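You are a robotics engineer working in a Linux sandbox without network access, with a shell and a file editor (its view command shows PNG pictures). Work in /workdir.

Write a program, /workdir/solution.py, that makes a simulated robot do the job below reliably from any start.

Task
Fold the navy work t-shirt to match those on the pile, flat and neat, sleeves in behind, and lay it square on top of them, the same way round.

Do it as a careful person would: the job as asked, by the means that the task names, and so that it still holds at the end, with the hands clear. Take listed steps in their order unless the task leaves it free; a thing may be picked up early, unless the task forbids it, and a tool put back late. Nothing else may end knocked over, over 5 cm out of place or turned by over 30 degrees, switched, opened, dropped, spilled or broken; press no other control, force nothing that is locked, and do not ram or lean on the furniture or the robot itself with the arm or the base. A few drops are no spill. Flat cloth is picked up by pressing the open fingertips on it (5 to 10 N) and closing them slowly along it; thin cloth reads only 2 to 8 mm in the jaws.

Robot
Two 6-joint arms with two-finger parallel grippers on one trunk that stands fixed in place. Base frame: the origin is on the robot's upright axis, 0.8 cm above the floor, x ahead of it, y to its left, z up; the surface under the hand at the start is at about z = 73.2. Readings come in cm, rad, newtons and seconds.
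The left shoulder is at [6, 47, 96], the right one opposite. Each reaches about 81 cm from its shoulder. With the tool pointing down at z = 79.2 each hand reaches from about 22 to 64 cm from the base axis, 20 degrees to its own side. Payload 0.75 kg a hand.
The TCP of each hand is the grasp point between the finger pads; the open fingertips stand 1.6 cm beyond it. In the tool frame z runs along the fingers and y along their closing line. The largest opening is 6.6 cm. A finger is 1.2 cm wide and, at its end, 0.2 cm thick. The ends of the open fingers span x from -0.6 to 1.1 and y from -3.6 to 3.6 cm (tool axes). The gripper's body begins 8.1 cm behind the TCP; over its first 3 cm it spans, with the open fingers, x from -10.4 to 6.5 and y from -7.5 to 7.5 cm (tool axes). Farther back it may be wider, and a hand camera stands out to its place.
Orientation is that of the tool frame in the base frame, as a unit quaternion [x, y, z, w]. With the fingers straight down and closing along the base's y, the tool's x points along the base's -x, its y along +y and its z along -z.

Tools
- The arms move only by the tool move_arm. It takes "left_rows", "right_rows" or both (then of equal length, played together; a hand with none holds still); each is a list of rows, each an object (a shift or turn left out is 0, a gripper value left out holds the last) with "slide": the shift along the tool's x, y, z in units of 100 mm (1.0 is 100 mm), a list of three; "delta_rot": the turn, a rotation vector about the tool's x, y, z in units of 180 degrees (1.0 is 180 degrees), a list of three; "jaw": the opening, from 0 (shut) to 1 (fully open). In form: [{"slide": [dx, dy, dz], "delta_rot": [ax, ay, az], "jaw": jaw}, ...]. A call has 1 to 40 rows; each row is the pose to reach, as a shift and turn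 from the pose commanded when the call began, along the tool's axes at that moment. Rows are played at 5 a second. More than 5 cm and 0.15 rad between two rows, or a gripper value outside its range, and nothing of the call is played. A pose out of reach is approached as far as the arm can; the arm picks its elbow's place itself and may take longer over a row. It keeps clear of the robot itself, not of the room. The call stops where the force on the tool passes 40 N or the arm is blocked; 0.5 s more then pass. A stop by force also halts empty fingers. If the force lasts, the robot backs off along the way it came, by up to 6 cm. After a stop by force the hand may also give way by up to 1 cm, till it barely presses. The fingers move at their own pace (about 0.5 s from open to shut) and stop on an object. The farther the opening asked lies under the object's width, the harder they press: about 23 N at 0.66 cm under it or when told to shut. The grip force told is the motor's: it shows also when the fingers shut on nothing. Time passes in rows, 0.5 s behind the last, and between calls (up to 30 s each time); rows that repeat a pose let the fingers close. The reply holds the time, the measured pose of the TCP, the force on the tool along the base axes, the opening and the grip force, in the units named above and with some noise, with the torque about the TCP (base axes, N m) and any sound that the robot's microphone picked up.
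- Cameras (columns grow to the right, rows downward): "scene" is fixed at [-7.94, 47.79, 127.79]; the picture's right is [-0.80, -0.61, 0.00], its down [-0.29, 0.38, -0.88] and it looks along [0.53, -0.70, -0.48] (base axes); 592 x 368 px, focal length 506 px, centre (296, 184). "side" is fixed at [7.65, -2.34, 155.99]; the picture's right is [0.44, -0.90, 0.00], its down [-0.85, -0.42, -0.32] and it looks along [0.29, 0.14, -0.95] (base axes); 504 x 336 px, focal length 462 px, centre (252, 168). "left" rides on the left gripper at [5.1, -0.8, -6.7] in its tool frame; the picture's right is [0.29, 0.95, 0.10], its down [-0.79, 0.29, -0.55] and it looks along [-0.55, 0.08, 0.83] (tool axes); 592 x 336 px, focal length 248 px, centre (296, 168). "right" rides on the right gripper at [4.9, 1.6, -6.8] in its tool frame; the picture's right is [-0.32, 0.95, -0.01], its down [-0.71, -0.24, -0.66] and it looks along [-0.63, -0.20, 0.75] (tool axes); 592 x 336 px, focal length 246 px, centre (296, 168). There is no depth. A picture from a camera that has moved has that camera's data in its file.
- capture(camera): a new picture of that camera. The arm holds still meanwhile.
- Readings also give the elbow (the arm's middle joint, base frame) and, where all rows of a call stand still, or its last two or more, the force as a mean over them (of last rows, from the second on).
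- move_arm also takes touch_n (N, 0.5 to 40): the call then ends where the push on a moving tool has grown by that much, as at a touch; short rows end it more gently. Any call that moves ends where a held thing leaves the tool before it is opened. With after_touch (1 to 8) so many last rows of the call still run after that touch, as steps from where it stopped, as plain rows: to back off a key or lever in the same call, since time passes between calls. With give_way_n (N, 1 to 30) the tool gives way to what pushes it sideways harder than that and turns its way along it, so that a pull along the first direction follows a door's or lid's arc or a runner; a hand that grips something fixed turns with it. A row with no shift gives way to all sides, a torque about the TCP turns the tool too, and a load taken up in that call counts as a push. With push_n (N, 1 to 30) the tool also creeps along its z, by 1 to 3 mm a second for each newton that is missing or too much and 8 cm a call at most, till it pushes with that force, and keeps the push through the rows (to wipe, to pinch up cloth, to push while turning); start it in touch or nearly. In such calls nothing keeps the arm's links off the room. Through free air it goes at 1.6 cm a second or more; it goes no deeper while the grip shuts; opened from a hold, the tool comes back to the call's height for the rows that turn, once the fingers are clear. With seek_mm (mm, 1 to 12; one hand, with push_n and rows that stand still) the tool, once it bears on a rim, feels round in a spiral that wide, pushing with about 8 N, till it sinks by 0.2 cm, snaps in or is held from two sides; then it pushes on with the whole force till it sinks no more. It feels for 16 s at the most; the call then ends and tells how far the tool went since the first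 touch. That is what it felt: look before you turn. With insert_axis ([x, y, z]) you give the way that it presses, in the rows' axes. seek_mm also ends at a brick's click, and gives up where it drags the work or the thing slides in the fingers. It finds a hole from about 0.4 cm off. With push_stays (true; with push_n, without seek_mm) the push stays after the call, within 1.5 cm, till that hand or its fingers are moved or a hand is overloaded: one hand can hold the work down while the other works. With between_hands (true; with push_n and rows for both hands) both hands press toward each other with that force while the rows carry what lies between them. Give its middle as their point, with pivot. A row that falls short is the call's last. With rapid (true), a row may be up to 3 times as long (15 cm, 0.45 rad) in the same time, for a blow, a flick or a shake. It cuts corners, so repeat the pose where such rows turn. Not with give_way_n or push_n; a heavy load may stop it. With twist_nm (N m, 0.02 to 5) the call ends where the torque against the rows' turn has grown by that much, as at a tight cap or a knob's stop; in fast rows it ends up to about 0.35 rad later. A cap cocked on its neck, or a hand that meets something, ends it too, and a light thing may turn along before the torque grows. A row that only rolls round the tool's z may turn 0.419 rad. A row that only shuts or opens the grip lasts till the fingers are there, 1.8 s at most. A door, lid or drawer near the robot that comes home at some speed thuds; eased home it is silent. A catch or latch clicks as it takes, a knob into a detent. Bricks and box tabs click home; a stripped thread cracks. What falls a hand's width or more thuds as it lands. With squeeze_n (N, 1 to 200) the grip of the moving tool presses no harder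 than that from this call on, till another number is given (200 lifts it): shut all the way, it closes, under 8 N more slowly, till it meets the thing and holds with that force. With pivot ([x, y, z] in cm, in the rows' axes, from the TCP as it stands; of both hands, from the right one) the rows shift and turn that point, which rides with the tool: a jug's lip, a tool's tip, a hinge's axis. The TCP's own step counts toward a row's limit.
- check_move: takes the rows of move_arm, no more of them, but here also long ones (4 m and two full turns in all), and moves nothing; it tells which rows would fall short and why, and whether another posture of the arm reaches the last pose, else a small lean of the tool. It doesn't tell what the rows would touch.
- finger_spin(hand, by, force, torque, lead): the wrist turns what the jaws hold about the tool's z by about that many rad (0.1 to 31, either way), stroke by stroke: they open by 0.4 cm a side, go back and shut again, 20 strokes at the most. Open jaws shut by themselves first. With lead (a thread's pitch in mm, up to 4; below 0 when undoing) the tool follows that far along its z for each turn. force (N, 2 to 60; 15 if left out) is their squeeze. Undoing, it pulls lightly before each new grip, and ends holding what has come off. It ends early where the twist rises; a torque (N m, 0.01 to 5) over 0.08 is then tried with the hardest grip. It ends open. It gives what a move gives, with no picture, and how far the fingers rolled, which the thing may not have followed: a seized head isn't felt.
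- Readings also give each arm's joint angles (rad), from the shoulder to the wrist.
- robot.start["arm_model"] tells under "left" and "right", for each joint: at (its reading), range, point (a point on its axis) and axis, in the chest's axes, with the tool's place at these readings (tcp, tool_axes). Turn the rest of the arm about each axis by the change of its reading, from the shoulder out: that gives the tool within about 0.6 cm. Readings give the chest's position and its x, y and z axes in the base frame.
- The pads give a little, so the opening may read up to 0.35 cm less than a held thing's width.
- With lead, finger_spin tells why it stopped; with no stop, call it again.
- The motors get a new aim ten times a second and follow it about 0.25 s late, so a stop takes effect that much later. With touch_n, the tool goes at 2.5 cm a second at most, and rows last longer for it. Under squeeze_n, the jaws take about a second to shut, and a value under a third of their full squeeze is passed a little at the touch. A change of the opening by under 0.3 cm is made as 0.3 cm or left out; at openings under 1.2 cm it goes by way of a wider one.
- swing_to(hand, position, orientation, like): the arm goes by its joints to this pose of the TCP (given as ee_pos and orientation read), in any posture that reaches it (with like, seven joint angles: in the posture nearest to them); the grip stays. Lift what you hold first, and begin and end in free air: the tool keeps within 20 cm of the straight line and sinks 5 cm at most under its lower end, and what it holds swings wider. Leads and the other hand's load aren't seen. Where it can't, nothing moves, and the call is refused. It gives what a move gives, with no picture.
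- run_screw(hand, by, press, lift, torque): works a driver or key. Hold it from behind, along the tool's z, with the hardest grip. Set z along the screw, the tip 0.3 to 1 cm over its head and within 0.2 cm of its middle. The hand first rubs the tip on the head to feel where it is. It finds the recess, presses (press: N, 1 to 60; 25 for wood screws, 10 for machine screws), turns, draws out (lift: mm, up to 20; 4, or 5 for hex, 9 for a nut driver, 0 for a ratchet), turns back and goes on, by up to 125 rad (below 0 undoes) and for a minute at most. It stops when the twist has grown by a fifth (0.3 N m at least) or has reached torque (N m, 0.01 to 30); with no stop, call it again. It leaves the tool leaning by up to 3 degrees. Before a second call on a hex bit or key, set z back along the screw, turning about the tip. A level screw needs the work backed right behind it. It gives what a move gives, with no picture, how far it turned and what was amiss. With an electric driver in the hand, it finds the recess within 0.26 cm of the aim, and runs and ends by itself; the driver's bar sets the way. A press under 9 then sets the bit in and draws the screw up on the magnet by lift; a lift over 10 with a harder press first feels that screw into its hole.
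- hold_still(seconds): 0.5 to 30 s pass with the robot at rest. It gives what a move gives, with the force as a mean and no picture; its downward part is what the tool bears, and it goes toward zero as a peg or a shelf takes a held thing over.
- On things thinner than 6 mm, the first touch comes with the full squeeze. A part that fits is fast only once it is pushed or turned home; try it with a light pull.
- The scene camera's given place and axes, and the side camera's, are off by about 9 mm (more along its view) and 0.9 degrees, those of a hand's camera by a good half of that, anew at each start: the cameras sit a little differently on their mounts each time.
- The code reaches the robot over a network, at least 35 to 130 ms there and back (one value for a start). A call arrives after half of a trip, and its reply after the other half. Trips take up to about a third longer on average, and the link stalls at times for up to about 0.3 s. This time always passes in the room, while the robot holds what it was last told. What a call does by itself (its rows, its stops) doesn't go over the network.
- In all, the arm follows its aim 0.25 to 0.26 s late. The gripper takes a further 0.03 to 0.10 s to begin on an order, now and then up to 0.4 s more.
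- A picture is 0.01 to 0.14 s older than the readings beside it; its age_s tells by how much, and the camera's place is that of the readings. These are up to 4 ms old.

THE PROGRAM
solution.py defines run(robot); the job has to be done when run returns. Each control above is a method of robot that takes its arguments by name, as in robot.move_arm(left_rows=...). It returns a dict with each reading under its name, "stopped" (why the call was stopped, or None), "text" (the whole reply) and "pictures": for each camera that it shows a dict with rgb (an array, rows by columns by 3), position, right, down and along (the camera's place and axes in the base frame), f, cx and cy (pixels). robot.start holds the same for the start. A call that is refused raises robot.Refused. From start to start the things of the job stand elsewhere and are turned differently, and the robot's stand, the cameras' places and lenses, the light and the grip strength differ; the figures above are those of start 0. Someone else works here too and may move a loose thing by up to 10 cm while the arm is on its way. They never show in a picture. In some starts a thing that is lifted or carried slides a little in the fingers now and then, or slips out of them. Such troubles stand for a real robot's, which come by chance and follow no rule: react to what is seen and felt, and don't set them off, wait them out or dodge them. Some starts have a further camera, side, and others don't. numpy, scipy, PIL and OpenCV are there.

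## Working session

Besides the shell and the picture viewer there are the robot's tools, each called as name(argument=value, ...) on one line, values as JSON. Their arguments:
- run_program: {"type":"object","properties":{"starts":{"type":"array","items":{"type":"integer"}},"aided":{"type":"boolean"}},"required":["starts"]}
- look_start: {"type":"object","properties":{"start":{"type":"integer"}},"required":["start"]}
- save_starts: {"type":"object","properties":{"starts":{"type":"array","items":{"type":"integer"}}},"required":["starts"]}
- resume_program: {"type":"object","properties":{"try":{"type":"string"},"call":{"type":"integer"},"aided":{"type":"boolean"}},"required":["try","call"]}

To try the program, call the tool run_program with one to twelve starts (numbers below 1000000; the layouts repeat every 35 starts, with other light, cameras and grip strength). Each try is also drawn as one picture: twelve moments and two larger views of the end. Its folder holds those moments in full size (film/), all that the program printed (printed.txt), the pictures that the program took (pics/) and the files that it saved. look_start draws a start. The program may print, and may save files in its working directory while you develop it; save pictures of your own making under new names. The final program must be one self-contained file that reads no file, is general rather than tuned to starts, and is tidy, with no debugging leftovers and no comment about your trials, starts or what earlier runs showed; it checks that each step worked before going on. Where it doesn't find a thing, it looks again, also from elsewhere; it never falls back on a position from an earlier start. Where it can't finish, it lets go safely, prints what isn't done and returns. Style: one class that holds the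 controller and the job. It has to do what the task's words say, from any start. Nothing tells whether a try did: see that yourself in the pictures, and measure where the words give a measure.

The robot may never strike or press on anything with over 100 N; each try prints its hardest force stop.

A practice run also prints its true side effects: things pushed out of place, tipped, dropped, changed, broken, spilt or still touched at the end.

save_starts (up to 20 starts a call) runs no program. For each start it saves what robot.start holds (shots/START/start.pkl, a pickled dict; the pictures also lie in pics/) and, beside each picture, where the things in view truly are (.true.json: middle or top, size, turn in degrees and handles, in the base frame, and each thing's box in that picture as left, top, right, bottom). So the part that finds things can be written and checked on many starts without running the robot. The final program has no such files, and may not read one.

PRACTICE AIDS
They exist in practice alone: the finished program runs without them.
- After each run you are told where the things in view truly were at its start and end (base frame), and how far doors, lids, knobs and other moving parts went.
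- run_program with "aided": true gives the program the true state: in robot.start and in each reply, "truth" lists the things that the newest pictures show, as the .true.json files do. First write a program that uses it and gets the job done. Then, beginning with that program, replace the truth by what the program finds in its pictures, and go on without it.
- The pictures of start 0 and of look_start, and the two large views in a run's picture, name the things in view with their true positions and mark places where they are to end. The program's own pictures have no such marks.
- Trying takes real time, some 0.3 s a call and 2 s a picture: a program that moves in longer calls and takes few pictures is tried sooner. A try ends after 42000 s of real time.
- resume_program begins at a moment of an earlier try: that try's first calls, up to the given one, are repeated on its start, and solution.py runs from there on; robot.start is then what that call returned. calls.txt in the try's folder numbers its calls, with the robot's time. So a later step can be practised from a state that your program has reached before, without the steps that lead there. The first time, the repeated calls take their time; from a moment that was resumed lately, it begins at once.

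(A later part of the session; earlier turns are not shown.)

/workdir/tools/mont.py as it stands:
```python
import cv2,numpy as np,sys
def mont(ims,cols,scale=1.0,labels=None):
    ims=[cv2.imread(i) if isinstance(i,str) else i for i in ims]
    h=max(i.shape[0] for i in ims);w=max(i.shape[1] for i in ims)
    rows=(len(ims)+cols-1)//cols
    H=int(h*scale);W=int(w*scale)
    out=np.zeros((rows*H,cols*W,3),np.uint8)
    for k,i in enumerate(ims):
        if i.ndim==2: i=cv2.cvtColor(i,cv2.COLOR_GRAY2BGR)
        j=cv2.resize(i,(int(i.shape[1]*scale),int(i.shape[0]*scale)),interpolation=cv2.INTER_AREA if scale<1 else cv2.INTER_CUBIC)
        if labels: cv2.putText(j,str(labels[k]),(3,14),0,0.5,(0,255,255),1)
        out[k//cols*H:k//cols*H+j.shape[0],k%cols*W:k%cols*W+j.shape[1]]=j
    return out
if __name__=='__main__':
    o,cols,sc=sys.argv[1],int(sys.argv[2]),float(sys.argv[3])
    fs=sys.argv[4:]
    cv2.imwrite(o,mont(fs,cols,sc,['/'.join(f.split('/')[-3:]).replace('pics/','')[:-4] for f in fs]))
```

```bash
cd /workdir; sed -n '/^=== fetch/,/^=== s/p' runs/020_start26/log.txt | cut -c1-150 | head -24; for s in 5 9 28 1 23 2; do echo S$s; grep -E "^pile " runs/020_start$s/log.txt | tail -n +2 | tr '\n' ' '; echo; done;  sed -n '/^=== strip/,/^=== return/p' runs/020_start2/log.txt | cut -c1-260; ls runs/020_start2; python3 tools/mont.py view/a.png 2 1 runs/020_start2/c*_{sides,check}.png $(ls runs/020_start2/c*strip.png | head -1) $(ls runs/020_start2/c*return.png | tail -1) runs/020_start{3,7}/c*sides.png runs/020_start10/c*spread.png
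```

```text
=== fetch t=37.8 real=46 #41
[ 48 t=39.9 #42] | r [ 31.7 -43.5 35.1] e=[-0.1 0.4 -0.9] ln=15 F=[ 0 1 -3] w=6.57
pile [ 41.85 -41.35] -1.0 fit 0.66
truth pile [41.8, -41.3, 76.3] 1.0
[ 51 t=42.0 #44] | r [ 39.7 -41.5 14.6] e=[-0.1 -0.1 -0.2] ln=0 F=[1 0 1] w=6.57
[ 51 t=43.2 #45] | r [ 39.5 -41.4 5.7] e=[-0.4 -0.1 -0.1] ln=0 F=[1 0 1] w=6.57
[ 53 t=44.3 #46] | r [ 39.5 -41.4 3.8] e=[-0.6 -0.1 -0.2] ln=0 F=[-4 -2 6] w=6.55
[ 54 t=45.1 #47] | r [ 39.5 -41.4 3.7] e=[-0.6 -0.1 -0. ] ln=0 F=[-5 -1 12] w=6.53
[ 96 t=47.4 #48] | r [ 45.7 -21. 3.6] e=[ 0.3 -1.4 -0.1] ln=0 F=[-5 -6 10] w=6.49
[ 129 t=48.5 #49] | r [ 44.6 -21.1 11.7] e=[-0.5 -0.5 -2.1] ln=0 F=[ 0 0 -2] w=6.57
[ 130 t=50.5 #50] | r [ 37.3 -26.4 34.6] e=[ 0. 0.1 -1.4] ln=15 F=[-1 0 -2] w=6.57
pile [ 47.35 -21.1 ] 4.6 fit 0.59
truth pile [47.2, -20.9, 76.3] 7.0
[ 133 t=52.7 #52] | r [ 44.6 -21.7 14. ] e=[-0.7 -0.4 -0.8] ln=0 F=[-3 -2 0] w=6.57
[ 133 t=53.9 #53] | r [ 45.1 -21.6 5.5] e=[-0.3 -0.3 -0.3] ln=0 F=[1 0 2] w=6.57
[ 142 t=55.0 #54] | r [ 45.2 -21.4 3.7] e=[-0.4 -0.4 -0.3] ln=0 F=[-3 -2 6] w=6.53
[ 147 t=55.8 #55] | r [ 45.2 -21.4 3.6] e=[-0.3 -0.3 0. ] ln=0 F=[-4 -4 10] w=6.51
[ 168 t=56.7 #56] | r [ 45.5 -21.1 3.6] e=[ 0.8 -1.4 0.1] ln=0 F=[ 1 -5 8] w=6.51
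[ 198 t=57.9 #57] | r [ 44.4 -21.1 11.6] e=[-0.7 -0.5 -2.2] ln=0 F=[ 0 0 -3] w=6.57
[ 205 t=59.9 #58] | r [ 37.3 -26.4 34.5] e=[ 0.1 0.1 -1.5] ln=15 F=[ 1 1 -2] w=6.57
pile [ 46.85 -21.1 ] 5.5 fit 0.60
truth pile [46.8, -21.0, 76.3] 8.0
[ 208 t=62.2 #60] | r [ 44.2 -21.9 14. ] e=[-0.6 -0.6 -0.7] ln=0 F=[-2 -2 0] w=6.57
[ 209 t=63.4 #61] | r [ 44.7 -21.6 5.4] e=[-0.2 -0.3 -0.4] ln=0 F=[ 0 -1 1] w=6.57
S5
pile [ 56.05 -35.8 ] -7.7 fit 0.68 pile [ 46.85 -21.15] 2.3 fit 0.60 pile [ 47.8  -20.15] 11.0 fit 0.62 pile [ 46.7  -20.65] 13.9 fit 0.59 
S9
pile [ 51.79 -33.25] 6.2 fit 0.50 pile [ 46.2 -21.9] -2.5 fit 0.55 pile [ 46.55 -21.1 ] -4.7 fit 0.52 pile [ 46.5  -21.15] -4.4 fit 0.53 
S28
pile [ 52.43 -52.17] 19.2 fit 0.32 pile [ 46.35 -20.8 ] 6.8 fit 0.46 pile [ 48.1 -20. ] 8.8 fit 0.56 pile [ 47.  -20.8] 9.3 fit 0.50 
S1
pile [ 60.03 -39.33] 5.5 fit 0.50 pile [ 46.55 -20.95] 1.0 fit 0.54 pile [ 47.  -20.5] 1.0 fit 0.54 pile [ 47.8 -20.5] 2.3 fit 0.53 
S23
pile [ 45.92 -46.81] -18.7 fit 0.68 pile [ 46.5  -22.25] -11.1 fit 0.56 pile [ 46.2  -22.25] -11.7 fit 0.56 pile [ 46.5  -21.75] -12.3 fit 0.55 
S2
pile [ 44.4  -47.25] 0.0 fit 0.62 pile [ 47.5  -20.65] 16.3 fit 0.63 pile [ 47.5  -20.65] 16.3 fit 0.57 pile [ 51.35 -20.8 ] 23.0 fit 0.26 pile [ 44.25 -47.45] -22.6 fit 0.25 pile [ 44.85 -47.9 ] -22.4 fit 0.32 pile [ 45.15 -48.05] -21.5 fit 0.39 
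=== strip t=107.5 real=866 #76
[ 868 t=111.8 #77] | l [35.5 24.7 35.3] e=[-0.1 0.1 -0.7] ln=5 F=[-2 1 -3] w=6.59 | r [ 34.8 -28.6 35.3] e=[-0.1 0.1 -0.7] ln=10 F=[-2 -3 -2] w=6.59
truth centre=[43.3,4.9,76.9] corners=[[54.0,40.7,76.0],[29.4,39.8,76.5],[31.6,-24.5,78.8],[56.6,-23.9,79.5]] top_z=80.8 own_corners=[[49.2,40.9,74.8],[36.1,40.0,74.8],[49.0,-13.3,79.0],[35.7,-11.9,78.9]] lies_open=0.5 neck=[43.4,-25.0,78.7] pile [47.5, -19.7, 
strip [45.72 -8.22] [array([31.33,  8.31]), array([57.88,  9.29])] hem 40.4 angle 2.1 width 26.6 taper -0.5 off 0.5
[ 870 t=113.1 #81] | r [ 34.8 -28.6 35.3] e=[-0.1 0.1 -0.7] ln=10 F=[-3 -2 -2] w=6.59
pile [ 47.5  -20.65] 16.3 fit 0.57
truth pile [47.5, -19.7, 77.5] 18.0
=== stack t=113.1 real=870 #82
skew {'left': -12.0, 'right': np.float64(0.0)}
[ 872 t=116.2 #83] | l [55.6 9.4 9.7] e=[-0.6 0.1 -1.3] ln=14 F=[-1 2 0] w=3.58 | r [33. 7.9 9.7] e=[-0.2 -0.5 -1.3] ln=10 F=[-4 -7 -1] w=3.6
[ 875 t=117.3 #84] | l [56. 9.5 1.4] e=[-0.3 0.3 -0.8] ln=12 F=[0 0 1] w=3.58 | r [33.1 8.1 1.6] e=[-0.2 -0.3 -0.7] ln=16 F=[-1 -2 1] w=3.6
[ 889 t=118.5 #85] | l [56.4 9.2 0.5] e=[-0.1 0.1 0.1] ln=12 F=[-6 6 10] w=3.58 | r [33.4 8.6 0.8] e=[0. 0. 0.4] ln=16 F=[-2 -4 10] w=3.58
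[ 903 t=119.5 #86] | l [56.5 9. 0.5] e=[ 0. -0.1 0.1] ln=12 F=[ 2 -1 8] w=0.2 | r [33.4 8.7 0.8] e=[0.1 0.1 0.4] ln=16 F=[-3 -6 11] w=0.2
[ 983 t=127.2 #87] | l [64.1 -3.3 39.6] e=[ 0.2 -0.3 -2.2] ln=88 F=[-6 5 -3] w=0.2 | r [ 70.7 -25.8 40.3] e=[-0.1 0.9 -1.5] ln=60 F=[-3 1 -1] w=0.18
truth centre=[67.1,-14.8,96.0] corners=[[77.7,-32.4,85.0],[72.4,-2.2,85.6],[57.6,-0.4,83.6],[66.0,-30.8,82.7]] top_z=115.7 own_corners=[[61.2,0.0,81.9],[64.8,-29.5,82.2],[69.5,-26.1,83.0],[65.2,-4.5,83.5]] lies_open=0.11 neck=[65.6,-13.4,78.0] pile [47.5, -19.
[ 1049 t=133.2 #90] | l [ 27.5 -13.3 4.8] e=[ 0.5 0.5 -1.1] ln=16 F=[ 2 -3 0] w=0.2 | r [ 33.7 -37.5 5.3] e=[-0.3 -0. -0.6] ln=0 F=[ 2 1 -2] w=0.18
[ 1075 t=135.2 #92] | l [ 25.8 -12.3 12.7] e=[-0.1 0.5 -3.1] ln=18 F=[-1 -1 -2] w=3.0 | r [ 32.9 -38.9 14.7] e=[-0.6 -0.1 -1.1] ln=0 F=[ 0 0 -1] w=2.98
=== check t=135.2 real=1075 #92
[ 1084 t=138.7 #93] | l [38. 9.9 23.2] e=[-0. -0.1 -1.8] ln=0 F=[ 3 -5 0] w=3.0
[ 1085 t=141.4 #94] | r [ 40.6 -24.2 31.2] e=[ 0.2 -0.3 -0.8] ln=15 F=[-5 -4 -3] w=6.58 | l [31.7 8.9 31.1] e=[ 0.2 0.2 -0.9] ln=5 F=[-4 6 -3] w=6.59
truth centre=[47.8,-20.7,79.4] corners=[[63.1,-39.6,76.3],[57.3,-0.6,77.9],[27.2,-12.0,80.2],[33.0,-37.2,80.3]] top_z=83.4 own_corners=[[55.1,-2.0,76.2],[60.8,-30.6,77.7],[63.6,-30.4,77.8],[55.9,-2.9,80.0]] lies_open=0.36 neck=[65.9,-16.1,78.5] pile [47.5, -19
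=== return t=141.4 real=1086 #97
c01_survey.png
c02_survey.png
c03_survey.png
c04_fetch.png
c05_fetch.png
c06_spread.png
c07_sides.png
c08_strip.png
c09_strip.png
c10_check.png
c11_return.png
c12_return.png
c13_return.png
c14_return.png
calls.txt
film
film.png
log.txt
pics
printed.txt
solution.py
v
```

View /workdir/view/a.png

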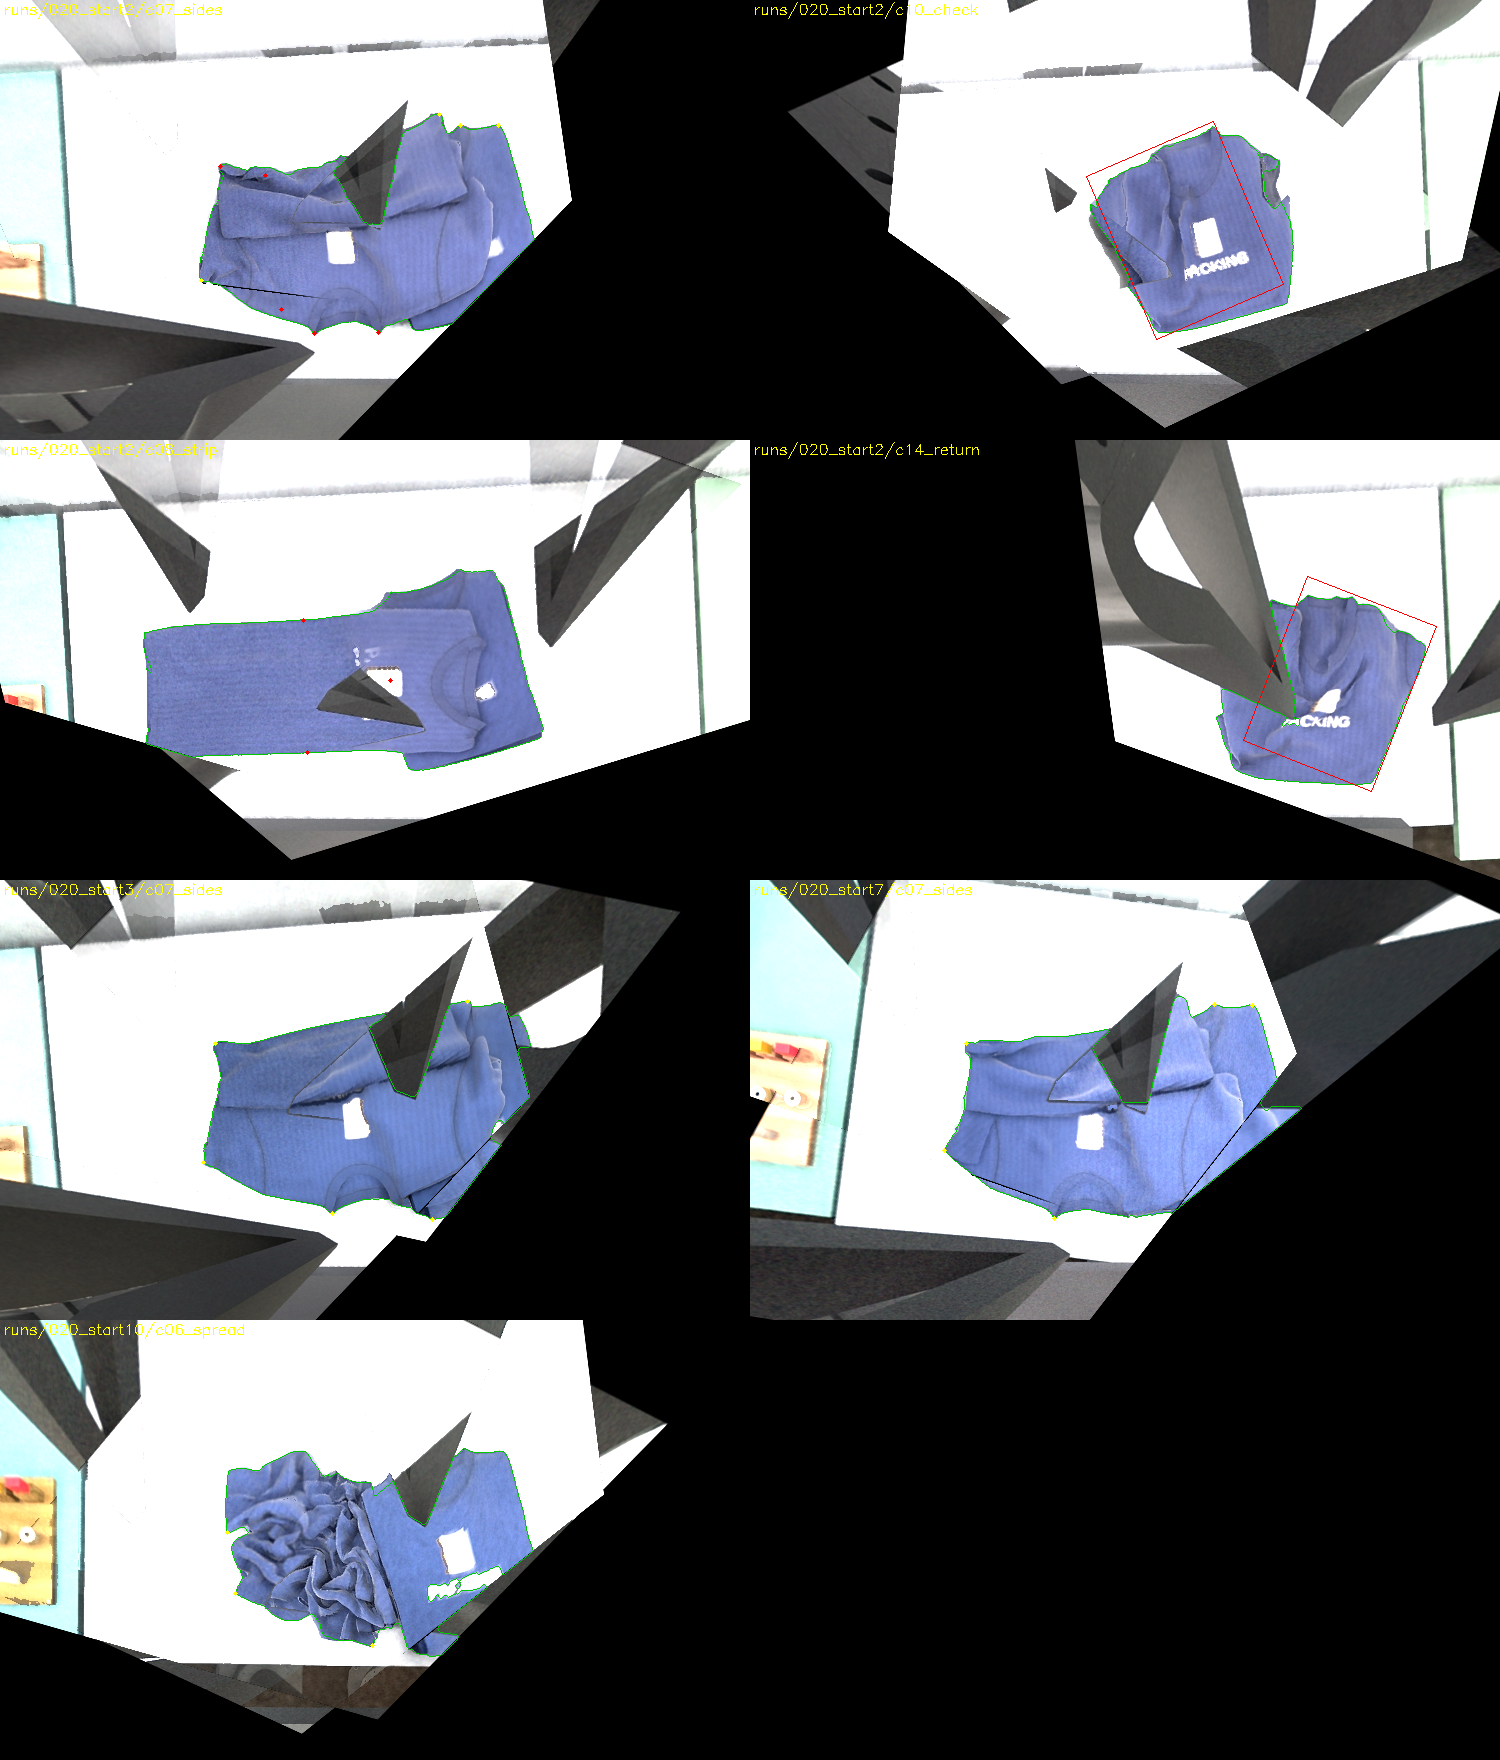

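```bash
cd /workdir; grep -n -A28 "def pinch" runs/015_start10/solution.py | cut -c1-200; sed -n '/^def run/,$p' runs/015_start10/solution.py | cut -c1-220 | head -40; tail -22 runs/015_start10/log.txt | cut -c1-220; sed -n '58,61p' runs/019_start5/calls.txt | cut -c1-400
```

```text
167:    def pinch(self, spots, opening=0.6, force=5., hover=8., height=0., push=False):
168-        """spots: for each hand (xy, yaw)."""
169-        poses = {}
170-        for h, (xy, yaw) in spots.items():
171-            tip = np.r_[xy[:2], self.table + height]
172-            axes, bad = posture(h, tip, yaw, self.table + height, level=True)
173-            if bad > 0: log('  !! pinch strain', h, tip, bad)
174-            poses[h] = (tip + UP * max(-1.1 * axes[2, 0], 0.6 * axes[2, 0]), axes)
175-            self.yaw[h] = yaw
176-        op = opening if isinstance(opening, dict) else dict.fromkeys(spots, opening)
177-        self.glide({h: [(p + hover * UP, R), (p + 2 * UP, R)] for h, (p, R) in poses.items()}, jaw=max(op.values()))
178-        free = {h: self.state[h + '_force'][2] for h in spots}
179-        poses = {h: (p + (self.aim[h][0] - self.measured(h)[0]) * [0.7, 0.7, 0], R) for h, (p, R) in poses.items()}
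180-        if push:
181-            self.play({h: [(p + d * UP, R, op[h]) for d in (1.6, 1.2)] for h, (p, R) in poses.items()})
182-            self.play({h: [(p + 1.2 * UP, R, j) for j in (None,)*5+(0.,)] for h, (p, R) in poses.items()}, push_n=6, squeeze_n=60)
183-            self.rep('push', list(spots)); log([l for l in self.state['text'].split('\n') if not l.startswith(('left_','right_','chest'))])
184-            for h in spots: self.aim[h] = (self.aim[h][0] + self.aim[h][1][:,2]*(self.aim[h][0][2]-self.measured(h)[0][2]), self.aim[h][1])
185-            return
186-        self.play({h: [(p + d * UP, R, op[h]) for d in (1.6, 0.9, 0.15)] for h, (p, R) in poses.items()})
187-        self.rep('press', list(spots))
188-        for _ in range(4):
189-            lack = {h: force - (self.state[h + '_force'][2] - free[h]) for h in spots}
190-            lack = {h: f for h, f in lack.items() if f > 0}
191-            if not lack: break
192-            self.play({h: [(self.aim[h][0] - UP * (0.25 + f / 15), self.aim[h][1], None)] for h, f in lack.items()})
193-            self.rep('press more', list(lack))
194-        self.play({h: [self.aim[h] + (0.,)] for h in spots}, squeeze_n=60)
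195-        self.rep('pinch', list(spots))
def run(robot):
    b=Arm(robot);b.sync('014_start10',33);b.table=73.1
    def held():
        if min(b.state[h+'_gripper_width'] for h in HANDS)<0.08: b.cap('left','right');raise RuntimeError('empty')
    l=np.array([54.6,14.]);r=np.array([31.9,14.])
    b.go(dict(left=[(*l,12,0)],right=[(*r,12,60)]))
    b.pinch({'left':(l,0),'right':(r,60)},opening=0.55);held();b.cap('left','right')
    def both(pts,w=11.2,**k): b.go(dict(left=[(*(np.array([x,y])+w*heading(a)),z,a) for x,y,z,a in pts],right=[(*(np.array([x,y])-w*heading(a)),z,a+60) for x,y,z,a in pts]),**k)
    both([(43,11,8,0),(43,-4,33,10),(46,-6,43,40),(62,-8,41,90)],hold=2,step=3.5);b.cap('side','scene','left','right')
    both([(58,-8,35,90),(30,-8,5,90),(28,-8,1.8,90)],step=3);b.cap('side')
    b.let_go({'left':(-0.3,0.5),'right':(-0.3,-0.5)})
    b.go(dict(left=[(42,35,35,0)],right=[(42,-42,35,90)]),jaw=1);b.cap('side','scene','right')
[  15.8 t=62.6 #3] press
    l tip=[54.91 13.82 73.47] err=[-0.1   0.13  0.22] lean=0 F=[-5.6, 4.5, 11.2] w=3.57 g=0.1
    r tip=[32.28 14.06 73.83] err=[ 0.67 -0.44  0.17] lean=22 F=[-2.9, -8.4, 9.4] w=3.6 g=0.0
[  98.0 t=68.2 #4] pinch
    l tip=[55.11 13.66 73.46] err=[ 0.1  -0.03  0.21] lean=0 F=[-2.4, -0.3, 10.2] w=0.7 g=17.9
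    r tip=[32.5  14.1  73.74] err=[ 0.88 -0.41  0.08] lean=22 F=[-1.7, -7.3, 7.1] w=0.32 g=25.2
[ 101.1 #6] seen ('left', 'right') {'centre': [42.5, 10.2, 73.8], 'corners': [[60.5, 39.3, 74.3], [29.9, 42.7, 73.8], [28.1, -16.8, 73.2], [54.3, -19.3, 74.3]], 'top_z': 76.8, 'own_corners': [[56.1, 42.6, 73.3], [28.9, 3
[ 181.0 t=75.0 #7] glide
    l tip=[ 61.71   2.67 112.06] err=[-0.29 -0.53 -2.04] lean=64 F=[-4.5, 4.2, -3.9] w=0.52 g=33.1
    r tip=[ 61.68 -18.68 113.11] err=[-0.32  0.52 -0.99] lean=44 F=[-2.7, -1.1, -1.2] w=0.29 g=25.2
[ 185.8 #11] seen ('side', 'scene', 'left', 'right') {'centre': [61.8, -9.5, 97.7], 'corners': [[70.1, -25.1, 89.2], [63.7, 5.8, 83.7], [56.1, 3.1, 83.7], [58.3, -25.1, 94.3]], 'top_z': 114.7, 'own_corners': [[61.8, 0.5,
[ 236.7 t=79.9 #12] glide
    l tip=[28.48  3.29 74.72] err=[ 0.48  0.09 -0.18] lean=0 F=[0.0, -1.7, 2.5] w=0.49 g=32.9
    r tip=[ 27.6  -19.59  74.78] err=[-0.4  -0.39 -0.12] lean=14 F=[-2.5, -1.3, 1.7] w=0.26 g=24.8
[ 238.0 #13] seen ('side',) {'centre': [42.7, -9.5, 74.5], 'corners': [[55.2, -28.9, 74.1], [57.9, 6.9, 73.7], [28.0, 5.5, 74.2], [29.4, -24.0, 74.0]], 'top_z': 77.8, 'own_corners': [[56.3, 1.1, 73.6], [50.5, -20.8, 73.2
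[ 256.2 t=81.7 #14] glide
    l tip=[27.45  4.87 81.12] err=[ 0.05  0.67 -1.78] lean=0 F=[1.9, -4.3, -1.6] w=2.99 g=0.1
    r tip=[ 27.41 -20.45  82.13] err=[ 0.01 -0.25 -0.77] lean=0 F=[2.3, 2.7, -1.1] w=2.96 g=0.2
[ 258.4 t=85.3 #15] glide
    l tip=[ 41.87  34.78 107.35] err=[-0.13 -0.22 -0.75] lean=0 F=[-4.3, 1.2, -2.6] w=6.58 g=0.1
    r tip=[ 41.85 -41.95 107.45] err=[-0.15  0.05 -0.65] lean=0 F=[-4.4, -0.8, -2.8] w=6.58 g=0.0
[ 259.2 #18] seen ('side', 'scene', 'right') {'centre': [42.8, -9.3, 74.5], 'corners': [[55.2, -28.9, 74.1], [58.1, 6.8, 73.7], [28.3, 6.3, 73.8], [29.4, -23.9, 74.0]], 'top_z': 77.7, 'own_corners': [[56.4, 1.1, 73.4], [
58 70.1 s move_arm
59 71.3 s move_arm
60 76.9 s move_arm
61 82.5 s move_arm
```

```bash
cd /workdir; sed -n '/^=== spread/,$p' runs/020_start10/log.txt | cut -c1-220; for d in runs/019_* runs/020_*; do echo -n "$d "; sed -n '/^=== spread/,/^=== sides/p' $d/log.txt | grep -E "w=0\.[0-9]+ .*w=0\." | head -1 | grep -oE "w=[0-9.]+" | tr '\n' ' '; echo; done | column -c 200; python3 tools/mont.py view/a.png 2 1 $(ls runs/020_start10/pics/*.png | tail -2) $(ls runs/020_start28/c*fetch.png | tail -1) $(ls runs/020_start2/pics/*.png | tail -16 | grep -E "side|scene" | head -5)
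```

```text
=== spread t=52.0 real=123 #52
[ 125 t=54.1 #53] | l [37.5 28. 31.9] e=[ 0.1 0. -0.1] ln=15 F=[ 1 -1 2] w=6.61 | r [ 34.1 -10.6 31.1] e=[ 0. -0. -0.9] ln=10 F=[-4 -7 -3] w=6.61
corners {'left': array([39.14, 22.76]), 'right': array([28.84, -4.66])}
truth centre=[46.8,5.3,74.9] corners=[[61.2,-4.8,73.3],[63.9,24.3,73.3],[38.9,23.1,73.4],[33.3,-9.8,75.1]] top_z=79.9 own_corners=[[28.3,-5.0,73.3],[38.9,23.1,73.4],[64.2,21.7,73.6],[38.4,-8.5,76.0]] lies_open=0.28 neck=
[ 128 t=56.9 #56] | l [40. 22.5 10.8] e=[ 0.1 0.4 -0.2] ln=0 F=[ 0 -1 1] w=4.0 | r [30.2 -5.1 10.6] e=[ 0.3 -0.4 -0.4] ln=0 F=[1 1 1] w=4.0
[ 135 t=58.1 #57] | l [39.8 22.4 1.8] e=[-0.2 0.3 -0.2] ln=0 F=[2 0 1] w=4.0 | r [30.1 -5.1 1.6] e=[ 0.2 -0.4 -0.4] ln=0 F=[0 1 1] w=4.0
[ 176 t=59.3 #58] | l [39.7 22.5 0.1] e=[-0.4 0.6 -0. ] ln=0 F=[-4 4 10] w=4.0 | r [29.9 -4.8 0.3] e=[ 0.2 -0.4 0.1] ln=0 F=[-1 -4 10] w=3.97
[ 216 t=60.4 #59] | l [39.8 22.1 0.1] e=[-0.3 0.2 -0. ] ln=0 F=[-3 2 9] w=0.2 | r [30. -4.6 0.3] e=[ 0.3 -0.2 0.1] ln=0 F=[-3 -2 11] w=0.0
TROUBLE a pinch has caught no clothbash: column: command not found
```

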